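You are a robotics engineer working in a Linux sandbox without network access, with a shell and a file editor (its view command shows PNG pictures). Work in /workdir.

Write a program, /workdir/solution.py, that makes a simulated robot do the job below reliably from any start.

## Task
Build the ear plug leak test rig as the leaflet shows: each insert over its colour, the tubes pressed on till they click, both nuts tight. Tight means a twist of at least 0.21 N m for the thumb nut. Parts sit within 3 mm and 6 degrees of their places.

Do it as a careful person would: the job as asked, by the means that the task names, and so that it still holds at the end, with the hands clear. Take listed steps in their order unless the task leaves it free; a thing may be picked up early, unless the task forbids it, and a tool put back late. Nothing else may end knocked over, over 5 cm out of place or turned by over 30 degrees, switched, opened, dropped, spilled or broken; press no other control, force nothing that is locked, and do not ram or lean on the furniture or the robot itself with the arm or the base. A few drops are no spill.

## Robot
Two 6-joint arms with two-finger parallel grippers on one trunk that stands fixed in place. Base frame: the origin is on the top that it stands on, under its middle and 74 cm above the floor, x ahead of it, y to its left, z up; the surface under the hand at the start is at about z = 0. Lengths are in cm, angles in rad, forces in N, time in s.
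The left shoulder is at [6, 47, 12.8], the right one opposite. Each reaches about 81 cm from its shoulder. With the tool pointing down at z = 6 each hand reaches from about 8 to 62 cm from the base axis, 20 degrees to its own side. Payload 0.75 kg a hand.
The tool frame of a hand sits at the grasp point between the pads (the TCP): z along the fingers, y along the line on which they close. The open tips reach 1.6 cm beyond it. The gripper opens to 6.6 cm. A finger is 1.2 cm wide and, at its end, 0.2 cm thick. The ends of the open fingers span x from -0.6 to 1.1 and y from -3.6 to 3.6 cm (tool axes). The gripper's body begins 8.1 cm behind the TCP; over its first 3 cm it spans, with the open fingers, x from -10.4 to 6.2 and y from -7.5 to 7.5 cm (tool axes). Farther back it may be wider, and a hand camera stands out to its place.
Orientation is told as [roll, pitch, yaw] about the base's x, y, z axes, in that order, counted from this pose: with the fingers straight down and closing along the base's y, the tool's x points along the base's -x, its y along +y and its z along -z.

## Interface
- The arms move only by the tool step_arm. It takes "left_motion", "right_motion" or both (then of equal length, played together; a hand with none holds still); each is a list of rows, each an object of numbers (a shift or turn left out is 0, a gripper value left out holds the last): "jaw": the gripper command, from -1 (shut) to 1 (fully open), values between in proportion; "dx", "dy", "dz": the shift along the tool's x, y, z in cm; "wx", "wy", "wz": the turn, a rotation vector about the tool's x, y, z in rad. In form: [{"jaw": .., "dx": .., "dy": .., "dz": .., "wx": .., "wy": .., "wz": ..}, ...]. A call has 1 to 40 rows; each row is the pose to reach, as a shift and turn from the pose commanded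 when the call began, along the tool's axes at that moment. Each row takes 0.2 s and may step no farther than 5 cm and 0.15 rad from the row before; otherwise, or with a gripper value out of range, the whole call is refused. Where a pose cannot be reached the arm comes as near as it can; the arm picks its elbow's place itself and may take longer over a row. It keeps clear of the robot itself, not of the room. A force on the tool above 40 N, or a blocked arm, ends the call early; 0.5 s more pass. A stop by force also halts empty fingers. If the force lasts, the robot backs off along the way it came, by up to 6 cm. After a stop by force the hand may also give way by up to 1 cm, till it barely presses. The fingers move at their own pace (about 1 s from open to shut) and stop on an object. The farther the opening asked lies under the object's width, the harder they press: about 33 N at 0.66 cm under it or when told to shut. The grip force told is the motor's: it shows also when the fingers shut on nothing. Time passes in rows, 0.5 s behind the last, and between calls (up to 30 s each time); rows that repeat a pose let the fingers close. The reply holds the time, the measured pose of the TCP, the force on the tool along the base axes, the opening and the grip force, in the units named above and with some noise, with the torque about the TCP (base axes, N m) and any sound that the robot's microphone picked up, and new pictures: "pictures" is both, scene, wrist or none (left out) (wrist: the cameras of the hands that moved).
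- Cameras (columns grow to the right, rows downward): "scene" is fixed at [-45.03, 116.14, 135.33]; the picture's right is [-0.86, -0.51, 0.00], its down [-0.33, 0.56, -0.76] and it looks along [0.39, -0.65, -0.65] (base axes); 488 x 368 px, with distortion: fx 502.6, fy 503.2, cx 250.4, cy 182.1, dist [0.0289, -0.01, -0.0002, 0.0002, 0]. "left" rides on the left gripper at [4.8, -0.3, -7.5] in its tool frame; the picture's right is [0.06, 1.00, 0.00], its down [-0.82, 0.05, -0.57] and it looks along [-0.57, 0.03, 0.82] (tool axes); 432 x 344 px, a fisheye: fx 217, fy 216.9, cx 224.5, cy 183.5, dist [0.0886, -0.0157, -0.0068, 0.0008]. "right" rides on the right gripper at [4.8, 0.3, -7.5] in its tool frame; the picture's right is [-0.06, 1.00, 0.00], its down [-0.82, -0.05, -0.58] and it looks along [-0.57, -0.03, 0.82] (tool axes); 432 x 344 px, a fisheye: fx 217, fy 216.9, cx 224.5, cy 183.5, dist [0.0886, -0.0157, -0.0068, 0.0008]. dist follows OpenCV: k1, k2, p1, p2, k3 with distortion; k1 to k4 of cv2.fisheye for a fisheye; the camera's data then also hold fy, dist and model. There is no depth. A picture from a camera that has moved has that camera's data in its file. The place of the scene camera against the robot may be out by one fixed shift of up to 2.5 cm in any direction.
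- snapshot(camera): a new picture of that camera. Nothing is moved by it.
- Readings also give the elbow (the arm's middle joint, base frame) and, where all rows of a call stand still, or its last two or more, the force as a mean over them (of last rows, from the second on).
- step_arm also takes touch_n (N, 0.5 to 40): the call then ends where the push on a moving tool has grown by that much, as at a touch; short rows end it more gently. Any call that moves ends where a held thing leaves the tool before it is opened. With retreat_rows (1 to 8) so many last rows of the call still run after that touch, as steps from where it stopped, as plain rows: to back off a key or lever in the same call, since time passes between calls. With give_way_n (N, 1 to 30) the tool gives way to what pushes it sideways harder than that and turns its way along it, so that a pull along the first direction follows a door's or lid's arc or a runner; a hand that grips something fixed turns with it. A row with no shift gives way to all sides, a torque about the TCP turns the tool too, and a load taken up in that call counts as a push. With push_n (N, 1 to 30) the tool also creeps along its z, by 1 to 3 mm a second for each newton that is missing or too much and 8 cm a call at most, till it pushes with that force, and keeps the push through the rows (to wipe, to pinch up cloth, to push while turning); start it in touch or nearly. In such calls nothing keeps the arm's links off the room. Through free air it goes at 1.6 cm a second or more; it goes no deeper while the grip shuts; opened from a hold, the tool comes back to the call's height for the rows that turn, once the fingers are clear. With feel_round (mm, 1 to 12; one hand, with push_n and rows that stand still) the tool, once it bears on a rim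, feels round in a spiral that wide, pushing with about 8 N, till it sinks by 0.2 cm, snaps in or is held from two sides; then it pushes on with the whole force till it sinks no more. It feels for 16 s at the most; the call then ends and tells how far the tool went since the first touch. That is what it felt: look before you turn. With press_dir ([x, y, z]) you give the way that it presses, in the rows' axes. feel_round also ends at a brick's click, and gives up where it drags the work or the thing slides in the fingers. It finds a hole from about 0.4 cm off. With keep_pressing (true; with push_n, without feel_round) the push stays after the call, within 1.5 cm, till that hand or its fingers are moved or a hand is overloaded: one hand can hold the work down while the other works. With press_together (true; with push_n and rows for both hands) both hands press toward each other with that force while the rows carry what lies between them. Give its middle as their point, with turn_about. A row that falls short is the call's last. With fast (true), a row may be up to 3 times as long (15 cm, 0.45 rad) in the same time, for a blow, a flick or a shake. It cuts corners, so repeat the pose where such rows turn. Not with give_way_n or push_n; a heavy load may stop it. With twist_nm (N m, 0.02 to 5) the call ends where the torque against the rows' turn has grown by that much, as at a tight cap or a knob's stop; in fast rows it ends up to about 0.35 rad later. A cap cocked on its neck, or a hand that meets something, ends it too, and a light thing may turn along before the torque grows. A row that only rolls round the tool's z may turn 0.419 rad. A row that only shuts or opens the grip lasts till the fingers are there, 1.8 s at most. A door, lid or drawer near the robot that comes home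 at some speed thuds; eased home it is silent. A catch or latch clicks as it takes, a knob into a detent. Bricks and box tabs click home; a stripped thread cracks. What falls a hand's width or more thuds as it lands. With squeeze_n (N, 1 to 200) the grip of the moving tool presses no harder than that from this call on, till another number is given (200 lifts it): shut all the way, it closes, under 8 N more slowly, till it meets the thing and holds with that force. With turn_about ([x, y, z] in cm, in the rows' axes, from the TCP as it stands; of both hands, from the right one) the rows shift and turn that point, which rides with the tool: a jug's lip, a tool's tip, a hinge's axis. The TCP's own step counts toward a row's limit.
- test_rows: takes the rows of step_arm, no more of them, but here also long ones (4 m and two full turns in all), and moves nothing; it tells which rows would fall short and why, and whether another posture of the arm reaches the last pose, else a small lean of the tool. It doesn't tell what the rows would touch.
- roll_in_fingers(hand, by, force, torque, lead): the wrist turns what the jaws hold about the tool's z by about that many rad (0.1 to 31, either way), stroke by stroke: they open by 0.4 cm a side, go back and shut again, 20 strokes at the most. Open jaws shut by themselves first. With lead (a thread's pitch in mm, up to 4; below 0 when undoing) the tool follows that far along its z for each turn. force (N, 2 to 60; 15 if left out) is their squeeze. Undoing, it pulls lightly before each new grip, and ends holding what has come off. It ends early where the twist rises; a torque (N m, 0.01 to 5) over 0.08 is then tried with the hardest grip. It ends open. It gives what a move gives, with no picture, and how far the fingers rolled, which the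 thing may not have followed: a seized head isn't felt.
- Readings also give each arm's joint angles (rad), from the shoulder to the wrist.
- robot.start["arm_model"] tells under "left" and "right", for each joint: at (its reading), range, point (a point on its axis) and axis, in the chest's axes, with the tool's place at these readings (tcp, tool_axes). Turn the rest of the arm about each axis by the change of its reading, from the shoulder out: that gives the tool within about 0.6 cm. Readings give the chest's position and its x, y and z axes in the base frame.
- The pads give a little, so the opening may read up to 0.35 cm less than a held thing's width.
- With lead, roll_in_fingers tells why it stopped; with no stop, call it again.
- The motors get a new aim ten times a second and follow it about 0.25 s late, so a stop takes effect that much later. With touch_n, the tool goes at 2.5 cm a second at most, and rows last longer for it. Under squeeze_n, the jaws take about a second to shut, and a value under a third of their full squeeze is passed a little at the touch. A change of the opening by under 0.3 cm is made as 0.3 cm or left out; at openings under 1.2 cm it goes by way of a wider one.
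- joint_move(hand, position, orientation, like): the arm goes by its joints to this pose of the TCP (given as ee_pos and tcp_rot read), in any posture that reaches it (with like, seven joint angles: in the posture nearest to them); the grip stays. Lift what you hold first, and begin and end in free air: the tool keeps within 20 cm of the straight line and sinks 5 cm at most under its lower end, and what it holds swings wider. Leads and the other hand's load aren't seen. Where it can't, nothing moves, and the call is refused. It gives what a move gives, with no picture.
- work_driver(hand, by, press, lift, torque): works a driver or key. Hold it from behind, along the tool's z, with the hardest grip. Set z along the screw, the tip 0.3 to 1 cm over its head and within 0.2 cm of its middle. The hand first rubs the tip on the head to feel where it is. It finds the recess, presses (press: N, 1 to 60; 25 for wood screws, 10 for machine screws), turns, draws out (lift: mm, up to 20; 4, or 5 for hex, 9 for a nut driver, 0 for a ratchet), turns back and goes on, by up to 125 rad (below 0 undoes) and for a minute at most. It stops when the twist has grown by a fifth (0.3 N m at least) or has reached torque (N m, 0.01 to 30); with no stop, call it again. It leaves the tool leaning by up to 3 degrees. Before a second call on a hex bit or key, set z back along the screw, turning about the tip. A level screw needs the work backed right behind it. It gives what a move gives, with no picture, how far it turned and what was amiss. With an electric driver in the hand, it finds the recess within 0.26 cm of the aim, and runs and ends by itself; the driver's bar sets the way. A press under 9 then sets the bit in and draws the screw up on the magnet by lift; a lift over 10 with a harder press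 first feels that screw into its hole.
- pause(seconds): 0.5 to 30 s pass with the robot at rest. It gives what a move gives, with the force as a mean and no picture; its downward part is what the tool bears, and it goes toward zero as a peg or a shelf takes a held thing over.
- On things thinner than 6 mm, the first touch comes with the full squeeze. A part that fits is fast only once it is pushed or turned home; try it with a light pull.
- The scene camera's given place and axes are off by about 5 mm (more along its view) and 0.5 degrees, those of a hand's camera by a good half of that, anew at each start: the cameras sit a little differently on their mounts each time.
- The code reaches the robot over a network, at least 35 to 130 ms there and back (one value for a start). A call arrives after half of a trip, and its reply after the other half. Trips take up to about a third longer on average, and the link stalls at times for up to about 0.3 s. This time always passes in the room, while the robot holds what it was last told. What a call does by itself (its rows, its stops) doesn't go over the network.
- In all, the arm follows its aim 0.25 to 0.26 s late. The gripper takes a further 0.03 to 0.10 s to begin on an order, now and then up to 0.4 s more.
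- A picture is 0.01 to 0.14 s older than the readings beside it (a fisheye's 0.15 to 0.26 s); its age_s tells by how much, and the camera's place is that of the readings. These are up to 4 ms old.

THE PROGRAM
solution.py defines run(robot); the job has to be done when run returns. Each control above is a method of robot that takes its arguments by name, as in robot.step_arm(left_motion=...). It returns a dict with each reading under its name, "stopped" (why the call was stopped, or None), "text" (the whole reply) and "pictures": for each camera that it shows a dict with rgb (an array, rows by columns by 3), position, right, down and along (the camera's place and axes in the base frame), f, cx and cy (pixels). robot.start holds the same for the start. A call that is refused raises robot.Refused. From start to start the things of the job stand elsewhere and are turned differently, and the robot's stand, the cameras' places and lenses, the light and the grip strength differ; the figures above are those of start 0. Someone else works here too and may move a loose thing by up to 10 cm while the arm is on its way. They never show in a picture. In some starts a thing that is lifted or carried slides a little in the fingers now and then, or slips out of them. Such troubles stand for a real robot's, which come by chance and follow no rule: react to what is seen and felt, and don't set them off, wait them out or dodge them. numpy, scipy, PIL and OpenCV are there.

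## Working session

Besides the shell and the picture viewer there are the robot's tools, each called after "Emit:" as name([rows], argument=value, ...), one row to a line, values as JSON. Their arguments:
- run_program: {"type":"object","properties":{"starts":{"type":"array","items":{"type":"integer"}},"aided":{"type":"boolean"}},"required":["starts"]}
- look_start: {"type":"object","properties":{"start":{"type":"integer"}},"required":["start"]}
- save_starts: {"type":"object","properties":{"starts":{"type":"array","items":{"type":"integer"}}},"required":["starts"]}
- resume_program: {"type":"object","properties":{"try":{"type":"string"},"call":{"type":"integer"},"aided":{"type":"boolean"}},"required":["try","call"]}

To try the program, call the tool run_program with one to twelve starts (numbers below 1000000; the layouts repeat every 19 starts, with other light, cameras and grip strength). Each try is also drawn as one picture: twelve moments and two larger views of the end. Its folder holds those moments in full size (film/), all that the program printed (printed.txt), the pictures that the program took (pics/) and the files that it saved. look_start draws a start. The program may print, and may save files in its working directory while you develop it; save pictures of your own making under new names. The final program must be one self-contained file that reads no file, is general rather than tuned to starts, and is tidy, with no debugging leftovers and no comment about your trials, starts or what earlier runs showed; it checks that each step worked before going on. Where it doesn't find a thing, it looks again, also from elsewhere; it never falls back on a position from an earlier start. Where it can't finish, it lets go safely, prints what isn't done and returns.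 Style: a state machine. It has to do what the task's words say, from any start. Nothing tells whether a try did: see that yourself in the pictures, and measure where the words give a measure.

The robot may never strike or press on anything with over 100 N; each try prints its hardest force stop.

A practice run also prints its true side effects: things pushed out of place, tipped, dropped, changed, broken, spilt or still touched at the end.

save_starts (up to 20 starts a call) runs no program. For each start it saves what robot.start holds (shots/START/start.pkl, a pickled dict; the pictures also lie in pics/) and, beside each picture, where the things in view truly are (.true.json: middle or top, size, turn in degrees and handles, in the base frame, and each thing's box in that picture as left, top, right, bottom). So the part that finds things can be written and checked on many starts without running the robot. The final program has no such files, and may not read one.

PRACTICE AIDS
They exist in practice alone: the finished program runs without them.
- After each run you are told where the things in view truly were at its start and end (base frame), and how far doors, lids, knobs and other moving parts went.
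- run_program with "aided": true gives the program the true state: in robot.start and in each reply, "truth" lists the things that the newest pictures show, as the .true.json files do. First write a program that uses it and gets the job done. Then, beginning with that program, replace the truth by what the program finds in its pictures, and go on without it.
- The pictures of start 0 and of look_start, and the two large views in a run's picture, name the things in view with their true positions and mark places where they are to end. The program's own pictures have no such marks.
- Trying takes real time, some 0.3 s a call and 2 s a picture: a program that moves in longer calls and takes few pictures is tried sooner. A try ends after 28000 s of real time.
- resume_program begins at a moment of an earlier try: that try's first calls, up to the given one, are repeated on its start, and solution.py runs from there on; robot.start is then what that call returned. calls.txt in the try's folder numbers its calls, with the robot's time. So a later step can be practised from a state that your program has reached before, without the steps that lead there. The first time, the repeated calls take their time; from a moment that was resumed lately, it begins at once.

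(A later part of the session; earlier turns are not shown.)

Emit:
run_program(starts=[187,188,189,190,191,192,193,194,195,196], aided=true)

```text
start 187: the program ran to its end; ended at 2302 s after 1038 calls; force stops 0; side effects: none; picture: runs/104_start187/film.png
truly, at the start (base frame, cm): leak rig base middle [31.3, -0.8, 9.5], turned -105.0 degrees; drip tray middle [12.7, 1.5, 1.3], turned 55.0 degrees; deck plate middle [30.1, 17.2, 0.5], turned 2.0 degrees; canal insert middle [37.8, -35.8, 2.2], turned -95.0 degrees; canal insert middle [18.4, -35.4, 2.2], turned -58.0 degrees; canal insert middle [23.6, 25.9, 2.2], turned -3.0 degrees; clamp bar middle [35.9, -28.6, 0.6], turned 0.0 degrees; water tube middle [26.6, -41.1, 1.5], turned 32.0 degrees; water tube middle [5.7, -21.9, 1.5], turned 90.0 degrees; water tube middle [17.0, -19.8, 1.5], turned -49.0 degrees; thumb nut middle [35.1, 27.5, 0.8], turned 171.0 degrees; thumb nut middle [11.8, 22.4, 0.8], turned -46.0 degrees; leak rig leaflet middle [53.4, 2.5, 13.3], turned -88.0 degrees
truly, at the end (base frame, cm): leak rig base middle [31.3, -0.6, 9.5], turned -106.0 degrees; drip tray middle [31.3, -0.7, 2.9], turned 74.0 degrees; deck plate middle [31.3, -0.5, 6.1], turned -106.0 degrees; canal insert middle [32.7, 4.4, 7.8], turned -75.0 degrees; canal insert middle [31.3, -0.6, 7.8], turned -161.0 degrees; canal insert middle [19.6, 0.7, 1.9], turned -135.0 degrees; clamp bar middle [31.3, -0.7, 16.4], turned 74.0 degrees; water tube middle [32.7, 4.4, 11.8], turned -165.0 degrees; water tube middle [31.3, -0.6, 11.8], turned -74.0 degrees; water tube middle [16.7, 3.5, 1.7], turned -135.0 degrees; thumb nut middle [34.0, 8.8, 17.7], turned 62.0 degrees; thumb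 nut middle [28.6, -10.0, 17.7], turned -172.0 degrees; teal swim shirt middle [28.3, 62.0, 3.0], its own corners (two of the hem, then the upper outer ends) [[20.6, 64.1, 0.2], [27.2, 59.1, 0.5], [27.1, 53.4, 0.1], [22.8, 70.9, 0.1]], the middle of its top edge [38.1, 59.5, 0.9], 18% lying open
left 7 real 2022 s
#583 grasp nut: the arm has stopped (stopped in row 10 (left hand): the held thing lef
tipped 7 5.2 1 [('bar', 2), ('ube', 0), ('ube', 0), ('ube', 10)]
left 0 real 3119 s
#716 straighten tube: the tube stood aslant
end [('bar', 0), ('ube', 0), ('ube', 0), ('ube', 88)]

start 188: the program ran to its end; ended at 2285 s after 971 calls; force stops 0; side effects: none; picture: runs/104_start188/film.png
truly, at the start (base frame, cm): leak rig base middle [27.7, -1.9, 9.5], turned -96.0 degrees; drip tray middle [14.6, -0.6, 1.3], turned -67.0 degrees; deck plate middle [29.4, 15.5, 0.5], turned 2.0 degrees; canal insert middle [9.6, -20.1, 2.2], turned -12.0 degrees; canal insert middle [34.7, -20.9, 2.2], turned -36.0 degrees; canal insert middle [16.3, -15.1, 2.2], turned 6.0 degrees; clamp bar middle [30.0, -30.3, 0.6], turned 3.0 degrees; water tube middle [42.1, -21.6, 1.5], turned 160.0 degrees; water tube middle [11.2, -31.0, 1.5], turned 55.0 degrees; water tube middle [40.1, -1.0, 1.5], turned 23.0 degrees; thumb nut middle [22.2, 24.8, 0.8], turned -154.0 degrees; thumb nut middle [6.9, 22.2, 0.8], turned 124.0 degrees; teal swim shirt middle [28.3, 62.0, 3.0], its own corners (two of the hem, then the upper outer ends) [[20.6, 64.1, 0.2], [27.2, 59.1, 0.5], [27.1, 53.4, 0.1], [22.8, 70.9, 0.1]], the middle of its top edge [38.2, 59.5, 0.9], 18% lying open; leak rig leaflet middle [55.4, -4.0, 13.3], turned -90.0 degrees
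truly, at the end (base frame, cm): leak rig base middle [27.6, -1.8, 9.5], turned -95.0 degrees; drip tray middle [27.7, -1.7, 2.9], turned -95.0 degrees; deck plate middle [27.6, -1.7, 6.1], turned -95.0 degrees; canal insert middle [28.1, 3.5, 7.8], turned -83.0 degrees; canal insert middle [27.6, -1.7, 7.8], turned -70.0 degrees; canal insert middle [27.2, -6.9, 7.8], turned 2.0 degrees; clamp bar middle [27.6, -1.8, 16.4], turned 85.0 degrees; water tube middle [28.1, 3.5, 11.8], turned 24.0 degrees; water tube middle [27.6, -1.7, 11.8], turned 55.0 degrees; water tube middle [27.2, -6.9, 11.8], turned 12.0 degrees; thumb nut middle [28.5, 8.0, 17.7], turned 103.0 degrees; thumb nut middle [26.8, -11.5, 17.7], turned 21.0 degrees; teal swim shirt middle [28.3, 62.0, 3.0], its own corners (two of the hem, then the upper outer ends) [[20.6, 64.1, 0.2], [27.2, 59.1, 0.5], [27.1, 53.4, 0.1], [22.8, 70.9, 0.1]], the middle of its top edge [38.2, 59.5, 0.9], 18% lying open
left 9 real 1778 s
#176 approach insert: the part is not where it was
tipped 9 5.2 1 [('bar', 6), ('ube', 0), ('ube', 0), ('ube', 16)]
left 0 real 3239 s
#577 straighten tube: the tube stood aslant
end [('bar', 0), ('ube', 0), ('ube', 0), ('ube', 0)]

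start 189: the program ran to its end; ended at 2450 s after 1054 calls; force stops 0; side effects: none; picture: runs/104_start189/film.png
truly, at the start (base frame, cm): leak rig base middle [33.0, -9.0, 9.5], turned -90.0 degrees; drip tray middle [3.2, -28.1, 1.3], turned 49.0 degrees; deck plate middle [31.4, 14.6, 0.5], turned 23.0 degrees; canal insert middle [23.1, -10.4, 2.2], turned 69.0 degrees; canal insert middle [13.0, -3.2, 2.2], turned -12.0 degrees; canal insert middle [46.0, -1.3, 2.2], turned -176.0 degrees; clamp bar middle [36.9, -31.8, 0.6], turned -3.0 degrees; water tube middle [23.8, -44.9, 1.5], turned 167.0 degrees; water tube middle [44.5, -39.2, 1.5], turned -85.0 degrees; water tube middle [43.8, -18.8, 1.5], turned -71.0 degrees; thumb nut middle [24.4, 27.7, 0.8], turned 160.0 degrees; thumb nut middle [12.4, 3.6, 0.8], turned 144.0 degrees; teal swim shirt middle [33.3, 57.0, 3.0], its own corners (two of the hem, then the upper outer ends) [[25.6, 59.1, 0.2], [32.2, 54.1, 0.5], [32.1, 48.4, 0.1], [27.8, 65.9, 0.1]], the middle of its top edge [43.1, 54.5, 0.9], 18% lying open
truly, at the end (base frame, cm): leak rig base middle [32.0, -5.7, 9.5], turned -92.0 degrees; drip tray middle [32.2, -5.6, 2.9], turned 87.0 degrees; deck plate middle [32.1, -5.7, 6.1], turned -93.0 degrees; canal insert middle [32.3, -0.5, 7.8], turned 1.0 degrees; canal insert middle [32.1, -5.6, 7.8], turned 8.0 degrees; canal insert middle [31.8, -10.8, 7.8], turned 144.0 degrees; clamp bar middle [32.0, -5.7, 16.4], turned 88.0 degrees; water tube middle [32.3, -0.5, 11.8], turned -148.0 degrees; water tube middle [32.1, -5.6, 11.8], turned 60.0 degrees; water tube middle [31.8, -10.8, 11.8], turned 9.0 degrees; thumb nut middle [32.5, 4.1, 17.7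], turned 94.0 degrees; thumb nut middle [31.6, -15.5, 17.7], turned -6.0 degrees; teal swim shirt middle [33.3, 57.0, 3.0], its own corners (two of the hem, then the upper outer ends) [[25.6, 59.1, 0.2], [32.2, 54.1, 0.5], [32.1, 48.4, 0.1], [27.8, 65.9, 0.1]], the middle of its top edge [43.1, 54.5, 0.9], 18% lying open
left 7 real 2209 s
#186 approach deck: the part is not where it was
#678 approach nut: the part is not where it was
tipped 7 0.0 -1 [('bar', 6), ('ube', 1), ('ube', 11), ('ube', 1)]
left 0 real 3287 s

end [('bar', 0), ('ube', 0), ('ube', 0), ('ube', 0)]

start 190: the program ran to its end; ended at 2754 s after 1427 calls; force stops 0; side effects: none; picture: runs/104_start190/film.png
truly, at the start (base frame, cm): leak rig base middle [32.3, -1.0, 9.5], turned -80.0 degrees; drip tray middle [17.8, 3.5, 1.3], turned -78.0 degrees; deck plate middle [35.0, 16.0, 0.5], turned 0.0 degrees; canal insert middle [6.1, -7.5, 2.2], turned -169.0 degrees; canal insert middle [27.0, -17.4, 2.2], turned -14.0 degrees; canal insert middle [36.4, 26.8, 2.2], turned -58.0 degrees; clamp bar middle [41.6, -35.2, 0.6], turned 74.0 degrees; water tube middle [45.5, 7.4, 1.5], turned 37.0 degrees; water tube middle [45.1, -2.0, 1.5], turned -97.0 degrees; water tube middle [17.5, -37.2, 1.5], turned 165.0 degrees; thumb nut middle [29.2, 24.5, 0.8], turned 117.0 degrees; thumb nut middle [12.8, 17.3, 0.8], turned -146.0 degrees; teal swim shirt middle [33.3, 62.0, 3.0], its own corners (two of the hem, then the upper outer ends) [[25.6, 64.1, 0.2], [32.2, 59.1, 0.5], [32.1, 53.4, 0.1], [27.8, 70.9, 0.1]], the middle of its top edge [43.2, 59.5, 0.9], 18% lying open
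truly, at the end (base frame, cm): leak rig base middle [32.4, -1.0, 9.5], turned -80.0 degrees; drip tray middle [32.3, -1.1, 2.9], turned -80.0 degrees; deck plate middle [32.4, -1.0, 6.1], turned 100.0 degrees; canal insert middle [31.3, 4.4, 8.5], turned -106.0 degrees; canal insert middle [32.3, -1.0, 7.8], turned -1.0 degrees; canal insert middle [48.7, -12.5, 1.6], turned -73.0 degrees; clamp bar middle [41.6, -35.2, 0.6], turned 74.0 degrees; water tube middle [19.8, -12.3, 1.5], turned 178.0 degrees; water tube middle [45.3, -1.9, 1.5], turned -99.0 degrees; water tube middle [42.8, 4.1, 1.5], turned -68.0 degrees; thumb nut middle [29.2, 24.5, 0.8], turned 117.0 degrees; thumb nut middle [12.8, 17.3, 0.8], turned -146.0 degrees; leak rig leaflet middle [60.4, -4.0, 13.3], turned -90.0 degrees
left 16 real 4870 s
#382 seat tube: the part does not go in
#1417 reroute tube: there is no spot to set the part down
#1422 give_up tube: there is no spot to set the part down

start 191: the program ran to its end; ended at 3008 s after 1097 calls; force stops 0; side effects: none; picture: runs/104_start191/film.png
truly, at the start (base frame, cm): leak rig base middle [36.8, -4.9, 9.5], turned -90.0 degrees; drip tray middle [18.8, -11.3, 1.3], turned -71.0 degrees; deck plate middle [40.7, 20.8, 0.5], turned 86.0 degrees; canal insert middle [18.7, 4.0, 2.2], turned 42.0 degrees; canal insert middle [45.2, -39.1, 2.2], turned 29.0 degrees; canal insert middle [27.9, 12.6, 2.2], turned 75.0 degrees; clamp bar middle [23.8, -27.9, 0.6], turned -22.0 degrees; water tube middle [21.2, -41.9, 1.5], turned 3.0 degrees; water tube middle [43.9, -23.6, 1.5], turned -32.0 degrees; water tube middle [33.4, -45.3, 1.5], turned -111.0 degrees; thumb nut middle [45.9, -8.2,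 0.8], turned -51.0 degrees; thumb nut middle [18.8, 19.7, 0.8], turned 36.0 degrees; teal swim shirt middle [33.3, 57.0, 3.0], its own corners (two of the hem, then the upper outer ends) [[25.6, 59.1, 0.2], [32.2, 54.1, 0.5], [32.1, 48.4, 0.1], [27.8, 65.9, 0.1]], the middle of its top edge [43.1, 54.5, 0.9], 18% lying open
truly, at the end (base frame, cm): leak rig base middle [36.0, -2.7, 9.5], turned -92.0 degrees; drip tray middle [36.2, -2.7, 2.9], turned -92.0 degrees; deck plate middle [36.0, -2.7, 6.1], turned 88.0 degrees; canal insert middle [36.1, 2.5, 7.8], turned 54.0 degrees; canal insert middle [35.9, -2.7, 7.8], turned 101.0 degrees; canal insert middle [35.8, -8.0, 7.8], turned 17.0 degrees; clamp bar middle [36.0, -2.8, 16.4], turned -92.0 degrees; water tube middle [35.9, -2.7, 11.8], turned -64.0 degrees; water tube middle [35.8, -8.0, 11.8], turned -155.0 degrees; water tube middle [36.1, 2.5, 11.8], turned 27.0 degrees; thumb nut middle [36.3, 7.1, 18.4], turned -45.0 degrees; thumb nut middle [34.6, -13.5, 18.4], turned -63.0 degrees; teal swim shirt middle [33.3, 57.0, 3.0], its own corners (two of the hem, then the upper outer ends) [[25.6, 59.1, 0.2], [32.2, 54.1, 0.5], [32.1, 48.4, 0.1], [27.8, 65.9, 0.1]], the middle of its top edge [43.1, 54.5, 0.9], 18% lying open
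left 9 real 1698 s
#41 approach tray: the part is not where it was
#361 grasp tube: the arm has stopped (out of reach)
tipped 9 0.0 1 [('bar', 0), ('ube', 0), ('ube', 0), ('ube', 0)]
left 8 real 3251 s
#617 grasp nut: the arm has stopped (stopped in row 10 (right hand): the held thing le
#677 arrive nut: the part has slid in the fingers, or its place has moved
#778 start_nut nut: the fingers did not close on the nut
#792 check nut: the part is not in its place
#841 approach nut: the part is not where it was
#894 search nut: the brass nut is nowhere to be seen
end [('bar', 0), ('ube', 0), ('ube', 0), ('ube', 0)]

start 192: the program ran to its end; ended at 2232 s after 962 calls; force stops 0; side effects: none; picture: runs/104_start192/film.png
truly, at the start (base frame, cm): leak rig base middle [28.0, -4.0, 9.5], turned -90.0 degrees; drip tray middle [13.9, 4.0, 1.3], turned 46.0 degrees; deck plate middle [30.2, 20.3, 0.5], turned -19.0 degrees; canal insert middle [11.5, -15.0, 2.2], turned 68.0 degrees; canal insert middle [27.1, -37.4, 2.2], turned -77.0 degrees; canal insert middle [13.9, 24.3, 2.2], turned 111.0 degrees; clamp bar middle [28.4, -26.3, 0.6], turned -8.0 degrees; water tube middle [5.2, -25.0, 1.5], turned 164.0 degrees; water tube middle [37.6, -2.0, 1.5], turned -56.0 degrees; water tube middle [37.3, -16.2, 1.5], turned 136.0 degrees; thumb nut middle [2.5, 13.9, 0.8], turned 80.0 degrees; thumb nut middle [37.5, 10.0, 0.8], turned -15.0 degrees; teal swim shirt middle [28.3, 62.0, 3.0], its own corners (two of the hem, then the upper outer ends) [[20.6, 64.1, 0.2], [27.2, 59.1, 0.5], [27.1, 53.4, 0.1], [22.8, 70.9, 0.1]], the middle of its top edge [38.1, 59.5, 0.9], 18% lying open
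truly, at the end (base frame, cm): leak rig base middle [27.7, -4.0, 9.5], turned -91.0 degrees; drip tray middle [27.8, -4.1, 2.9], turned 90.0 degrees; deck plate middle [27.7, -4.0, 6.1], turned -90.0 degrees; canal insert middle [27.8, 1.2, 7.8], turned -69.0 degrees; canal insert middle [27.8, -4.0, 7.8], turned -42.0 degrees; canal insert middle [27.8, -9.2, 7.8], turned -173.0 degrees; clamp bar middle [27.7, -4.0, 16.4], turned 90.0 degrees; water tube middle [27.8, 1.2, 11.8], turned -151.0 degrees; water tube middle [27.8, -4.0, 11.8], turned 59.0 degrees; water tube middle [27.8, -9.2, 11.8], turned -164.0 degrees; thumb nut middle [27.8, 5.8, 17.8], turned 73.0 degrees; thumb nut middle [27.6, -13.8, 17.7], turned 100.0 degrees; teal swim shirt middle [28.3, 62.0, 3.0], its own corners (two of the hem, then the upper outer ends) [[20.6, 64.1, 0.2], [27.2, 59.1, 0.5], [27.1, 53.4, 0.1], [22.8, 70.9, 0.1]], the middle of its top edge [38.1, 59.5, 0.9], 18% lying open
left 7 real 1970 s
#275 approach tube: the part is not where it was
tipped 7 0.0 -1 [('bar', 6), ('ube', 1), ('ube', 11), ('ube', 1)]
left 0 real 3015 s
#682 straighten tube: the tube stood aslant
end [('bar', 0), ('ube', 0), ('ube', 0), ('ube', 0)]

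start 193: the program ran to its end; ended at 2047 s after 920 calls; force stops 0; side effects: none; picture: runs/104_start193/film.png
truly, at the start (base frame, cm): leak rig base middle [26.7, -7.0, 9.5], turned -85.0 degrees; drip tray middle [21.4, 19.7, 1.3], turned 89.0 degrees; deck plate middle [37.9, 25.2, 0.5], turned -97.0 degrees; canal insert middle [39.2, -9.7, 2.2], turned 59.0 degrees; canal insert middle [13.0, -17.5, 2.2], turned -137.0 degrees; canal insert middle [39.4, -1.2, 2.2], turned 101.0 degrees; clamp bar middle [33.0, -28.5, 0.6], turned 0.0 degrees; water tube middle [33.1, -38.4, 1.5], turned -114.0 degrees; water tube middle [13.1, -4.1, 1.5], turned -76.0 degrees; water tube middle [42.1, -21.4, 1.5], turned -137.0 degrees; thumb nut middle [29.1, 20.8, 0.8], turned 135.0 degrees; thumb nut middle [13.1, 26.5, 0.8], turned -179.0 degrees; teal swim shirt middle [28.3, 62.0, 3.0], its own corners (two of the hem, then the upper outer ends) [[20.6, 64.1, 0.2], [27.2, 59.1, 0.5], [27.1, 53.4, 0.1], [22.8, 70.9, 0.1]], the middle of its top edge [38.1, 59.5, 0.9], 18% lying open; leak rig leaflet middle [55.4, -4.0, 13.3], turned -90.0 degrees
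truly, at the end (base frame, cm): leak rig base middle [26.7, -7.0, 9.5], turned -85.0 degrees; drip tray middle [26.8, -7.2, 3.0], turned 94.0 degrees; deck plate middle [26.7, -7.0, 6.1], turned -85.0 degrees; canal insert middle [26.2, -1.8, 7.8], turned -38.0 degrees; canal insert middle [26.7, -7.0, 7.8], turned -144.0 degrees; canal insert middle [27.2, -12.1, 7.8], turned 75.0 degrees; clamp bar middle [26.7, -7.0, 16.4], turned 95.0 degrees; water tube middle [26.2, -1.8, 11.8], turned 33.0 degrees; water tube middle [27.2, -12.1, 11.8], turned 18.0 degrees; water tube middle [26.7, -7.0, 11.8], turned -119.0 degrees; thumb nut middle [25.9, 2.7, 17.7], turned 33.0 degrees; thumb nut middle [27.5, -16.8, 17.7], turned 32.0 degrees; teal swim shirt middle [28.3, 62.0, 3.0], its own corners (two of the hem, then the upper outer ends) [[20.6, 64.1, 0.2], [27.2, 59.1, 0.5], [27.1, 53.4, 0.1], [22.8, 70.9, 0.1]], the middle of its top edge [38.1, 59.5, 0.9], 18% lying open
left 9 real 1591 s

tipped 9 -5.2 -1 [('bar', 4), ('ube', 11), ('ube', 0), ('ube', 0)]
left 0 real 2829 s
#543 straighten tube: the tube stood aslant
end [('bar', 0), ('ube', 0), ('ube', 0), ('ube', 0)]

start 194: the program ran to its end; ended at 2002 s after 844 calls; force stops 0; side effects: none; picture: runs/104_start194/film.png
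truly, at the start (base frame, cm): leak rig base middle [28.0, -2.6, 9.5], turned -88.0 degrees; drip tray middle [13.5, -0.4, 1.3], turned -120.0 degrees; deck plate middle [27.0, 19.7, 0.5], turned -10.0 degrees; canal insert middle [14.4, -32.0, 2.2], turned 171.0 degrees; canal insert middle [18.8, -19.4, 2.2], turned -172.0 degrees; canal insert middle [40.0, -3.5, 2.2], turned 101.0 degrees; clamp bar middle [21.3, -37.1, 0.6], turned -88.0 degrees; water tube middle [4.4, -16.7, 1.5], turned -126.0 degrees; water tube middle [39.6, 8.0, 1.5], turned -19.0 degrees; water tube middle [33.3, -32.6, 1.5], turned 33.0 degrees; thumb nut middle [14.3, 30.6, 0.8], turned 44.0 degrees; thumb nut middle [10.1, 13.7, 0.8], turned 104.0 degrees; teal swim shirt middle [28.3, 62.0, 3.0], its own corners (two of the hem, then the upper outer ends) [[20.6, 64.1, 0.2], [27.2, 59.1, 0.5], [27.1, 53.4, 0.1], [22.8, 70.9, 0.1]], the middle of its top edge [38.1, 59.5, 0.9], 18% lying open; leak rig leaflet middle [54.8, -5.0, 13.3], turned -90.0 degrees
truly, at the end (base frame, cm): leak rig base middle [27.6, 0.3, 9.5], turned -91.0 degrees; drip tray middle [27.5, 0.5, 2.9], turned -91.0 degrees; deck plate middle [27.6, 0.3, 6.1], turned -91.0 degrees; canal insert middle [27.7, 5.3, 7.8], turned 77.0 degrees; canal insert middle [27.6, 0.2, 7.8], turned 174.0 degrees; canal insert middle [27.5, -5.0, 7.8], turned 101.0 degrees; clamp bar middle [27.5, 0.4, 16.4], turned 89.0 degrees; water tube middle [27.6, 0.2, 11.8], turned 57.0 degrees; water tube middle [27.5, -5.0, 11.8], turned 12.0 degrees; water tube middle [27.8, 5.2, 11.8], turned -159.0 degrees; thumb nut middle [27.4, -9.5, 17.7], turned 16.0 degrees; thumb nut middle [27.8, 10.1, 17.8], turned -90.0 degrees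; teal swim shirt middle [28.3, 62.0, 3.0], its own corners (two of the hem, then the upper outer ends) [[20.6, 64.1, 0.2], [27.2, 59.1, 0.5], [27.1, 53.4, 0.1], [22.8, 70.9, 0.1]], the middle of its top edge [38.1, 59.5, 0.9], 18% lying open
left 7 real 1786 s

   #576 step_arm stopped in row 29 (right hand): the held thing left the tool; the commanded pose is now the measured one stopped in row 29 (right hand): the held thing left the tool; the commanded pose is now the measured one
tip failed the arm has stopped (stopped in row 29 (right hand): the held thing left the tool; the commanded pose is now the measured one)
tipped 7 0.0 1 [('bar', 1), ('ube', 0), ('ube', 0), ('ube', 3)]
left 0 real 2677 s

end [('bar', 0), ('ube', 0), ('ube', 0), ('ube', 2)]

start 195: the program ran to its end; ended at 2505 s after 861 calls; force stops 3, the hardest at 58 N; side effects: none; picture: runs/104_start195/film.png
truly, at the start (base frame, cm): leak rig base middle [27.7, -1.4, 9.5], turned 89.0 degrees; drip tray middle [18.3, -0.3, 1.3], turned -89.0 degrees; deck plate middle [15.1, 32.0, 0.5], turned -167.0 degrees; canal insert middle [26.6, -40.6, 2.2], turned 175.0 degrees; canal insert middle [21.7, -28.0, 2.2], turned 11.0 degrees; canal insert middle [40.1, 20.8, 2.2], turned -159.0 degrees; clamp bar middle [10.6, -18.7, 0.6], turned -170.0 degrees; water tube middle [35.5, -37.1, 1.5], turned -20.0 degrees; water tube middle [38.1, 0.2, 1.5], turned -72.0 degrees; water tube middle [38.8, -10.1, 1.5], turned -62.0 degrees; thumb nut middle [7.8, -6.0, 0.8], turned 151.0 degrees; thumb nut middle [22.9, 18.0, 0.8], turned 97.0 degrees; teal swim shirt middle [28.3, 62.0, 3.0], its own corners (two of the hem, then the upper outer ends) [[20.6, 64.1, 0.2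], [27.2, 59.1, 0.5], [27.1, 53.4, 0.1], [22.8, 70.9, 0.1]], the middle of its top edge [38.1, 59.5, 0.9], 18% lying open; leak rig leaflet middle [55.2, -8.4, 13.3], turned -90.0 degrees
truly, at the end (base frame, cm): leak rig base middle [34.6, 5.9, 9.5], turned 75.0 degrees; drip tray middle [34.6, 5.8, 2.9], turned -105.0 degrees; deck plate middle [34.7, 6.0, 6.1], turned 75.0 degrees; canal insert middle [33.3, 1.0, 7.8], turned -171.0 degrees; canal insert middle [34.6, 6.0, 7.8], turned -50.0 degrees; canal insert middle [36.0, 11.0, 7.8], turned 150.0 degrees; clamp bar middle [34.6, 5.9, 17.1], turned -105.0 degrees; water tube middle [33.3, 1.0, 11.8], turned -148.0 degrees; water tube middle [34.6, 6.0, 11.8], turned -71.0 degrees; water tube middle [36.0, 11.0, 11.8], turned -34.0 degrees; thumb nut middle [32.1, -3.5, 18.4], turned -72.0 degrees; thumb nut middle [19.2, 24.2, 0.8], turned 153.0 degrees; teal swim shirt middle [28.3, 62.0, 3.0], its own corners (two of the hem, then the upper outer ends) [[20.6, 64.1, 0.2], [27.2, 59.1, 0.5], [27.1, 53.4, 0.1], [22.8, 70.9, 0.1]], the middle of its top edge [38.1, 59.5, 0.9], 18% lying open
left 9 real 1847 s
#215 approach insert: the part is not where it was
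   #575 step_arm stopped in row 27 (right hand): the held thing left the tool; the commanded pose is now the measured one stopped in row 27 (right hand): the held thing left the tool; the commanded pose is now the measured one
tip failed the arm has stopped (stopped in row 27 (right hand): the held thing left the tool; the commanded pose is now the measured one)
tipped 9 5.2 1 [('bar', 1), ('ube', 3), ('ube', 0), ('ube', 0)]
left 8 real 3260 s
#617 approach nut: the arm has stopped (stopped in row 3 (left hand): the force on the to
#621 approach nut: the arm has stopped (stopped in row 8 (left hand): the force on the to
#630 grasp nut: the arm has stopped (stopped in row 5 (left hand): the force on the to
#659 find_rig nut: the base is nowhere to be seen
end [('bar', 8), ('ube', 0), ('ube', 0), ('ube', 0)]

start 196: the program ran to its end; ended at 2265 s after 1025 calls; force stops 0; side effects: none; picture: runs/104_start196/film.png
truly, at the start (base frame, cm): leak rig base middle [33.4, -13.7, 9.5], turned 150.0 degrees; drip tray middle [11.1, -10.5, 1.3], turned -99.0 degrees; deck plate middle [33.8, 29.4, 0.5], turned 5.0 degrees; canal insert middle [34.0, 8.9, 2.2], turned -141.0 degrees; canal insert middle [19.3, -30.7, 2.2], turned -144.0 degrees; canal insert middle [34.0, 17.0, 2.2], turned 138.0 degrees; clamp bar middle [36.2, -41.0, 0.6], turned -87.0 degrees; water tube middle [28.0, -31.8, 1.5], turned -38.0 degrees; water tube middle [44.2, -9.3, 1.5], turned 145.0 degrees; water tube middle [45.1, 6.5, 1.5], turned -96.0 degrees; thumb nut middle [42.2, 16.7, 0.8], turned -38.0 degrees; thumb nut middle [21.9, 13.9, 0.8], turned -58.0 degrees; leak rig leaflet middle [60.4, -9.0, 13.3], turned -90.0 degrees
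truly, at the end (base frame, cm): leak rig base middle [33.2, -13.9, 9.5], turned 150.0 degrees; drip tray middle [33.3, -13.9, 2.9], turned 149.0 degrees; deck plate middle [33.1, -13.9, 6.1], turned 150.0 degrees; canal insert middle [37.6, -16.5, 7.8], turned 116.0 degrees; canal insert middle [33.1, -13.9, 7.8], turned 3.0 degrees; canal insert middle [28.6, -11.2, 7.8], turned -135.0 degrees; clamp bar middle [33.2, -13.9, 16.4], turned 150.0 degrees; water tube middle [33.1, -13.9, 11.8], turned 115.0 degrees; water tube middle [28.6, -11.2, 11.8], turned -138.0 degrees; water tube middle [37.6, -16.5, 11.8], turned 13.0 degrees; thumb nut middle [24.7, -8.9, 17.7], turned -159.0 degrees; thumb nut middle [41.7, -18.8, 17.7], turned -107.0 degrees; teal swim shirt middle [33.3, 57.0, 3.0], its own corners (two of the hem, then the upper outer ends) [[25.6, 59.1, 0.2], [32.2, 54.1, 0.5], [32.1, 48.4, 0.1], [27.8, 65.9, 0.1]], the middle of its top edge [43.2, 54.5, 0.9], 18% lying open
left 9 real 1709 s

tipped 9 5.2 -1 [('bar', 3), ('ube', 0), ('ube', 12), ('ube', 0)]
left 0 real 3115 s
#758 straighten tube: the tube stood aslant
end [('bar', 0), ('ube', 0), ('ube', 0), ('ube', 0)]
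```

```bash
cd /workdir && ls src && wc -l src/* && ls runs | tail -30 && wc -l runs/104_start190/*.txt
```

```text
10_geometry.py
20_shapes.py
30_kinematics.py
40_vision.py
50_world.py
60_motion.py
70_planning.py
80_builder.py
    98 src/10_geometry.py
   176 src/20_shapes.py
    88 src/30_kinematics.py
   247 src/40_vision.py
   347 src/50_world.py
   215 src/60_motion.py
   309 src/70_planning.py
   806 src/80_builder.py
  2286 total
091_start179
091_start180
091_start181
091_start182
091_start183
091_start184
091_start185
091_start186
092_start181
093_start181
094_start181
095_start181
096_start181
097_start181
098_start163
099_start163
100_start163
101_start163
102_start163
103_start163
104_start187
104_start188
104_start189
104_start190
104_start191
104_start192
104_start193
104_start194
104_start195
104_start196
 1427 runs/104_start190/calls.txt
  387 runs/104_start190/log.txt
    4 runs/104_start190/printed.txt
 1818 total
```

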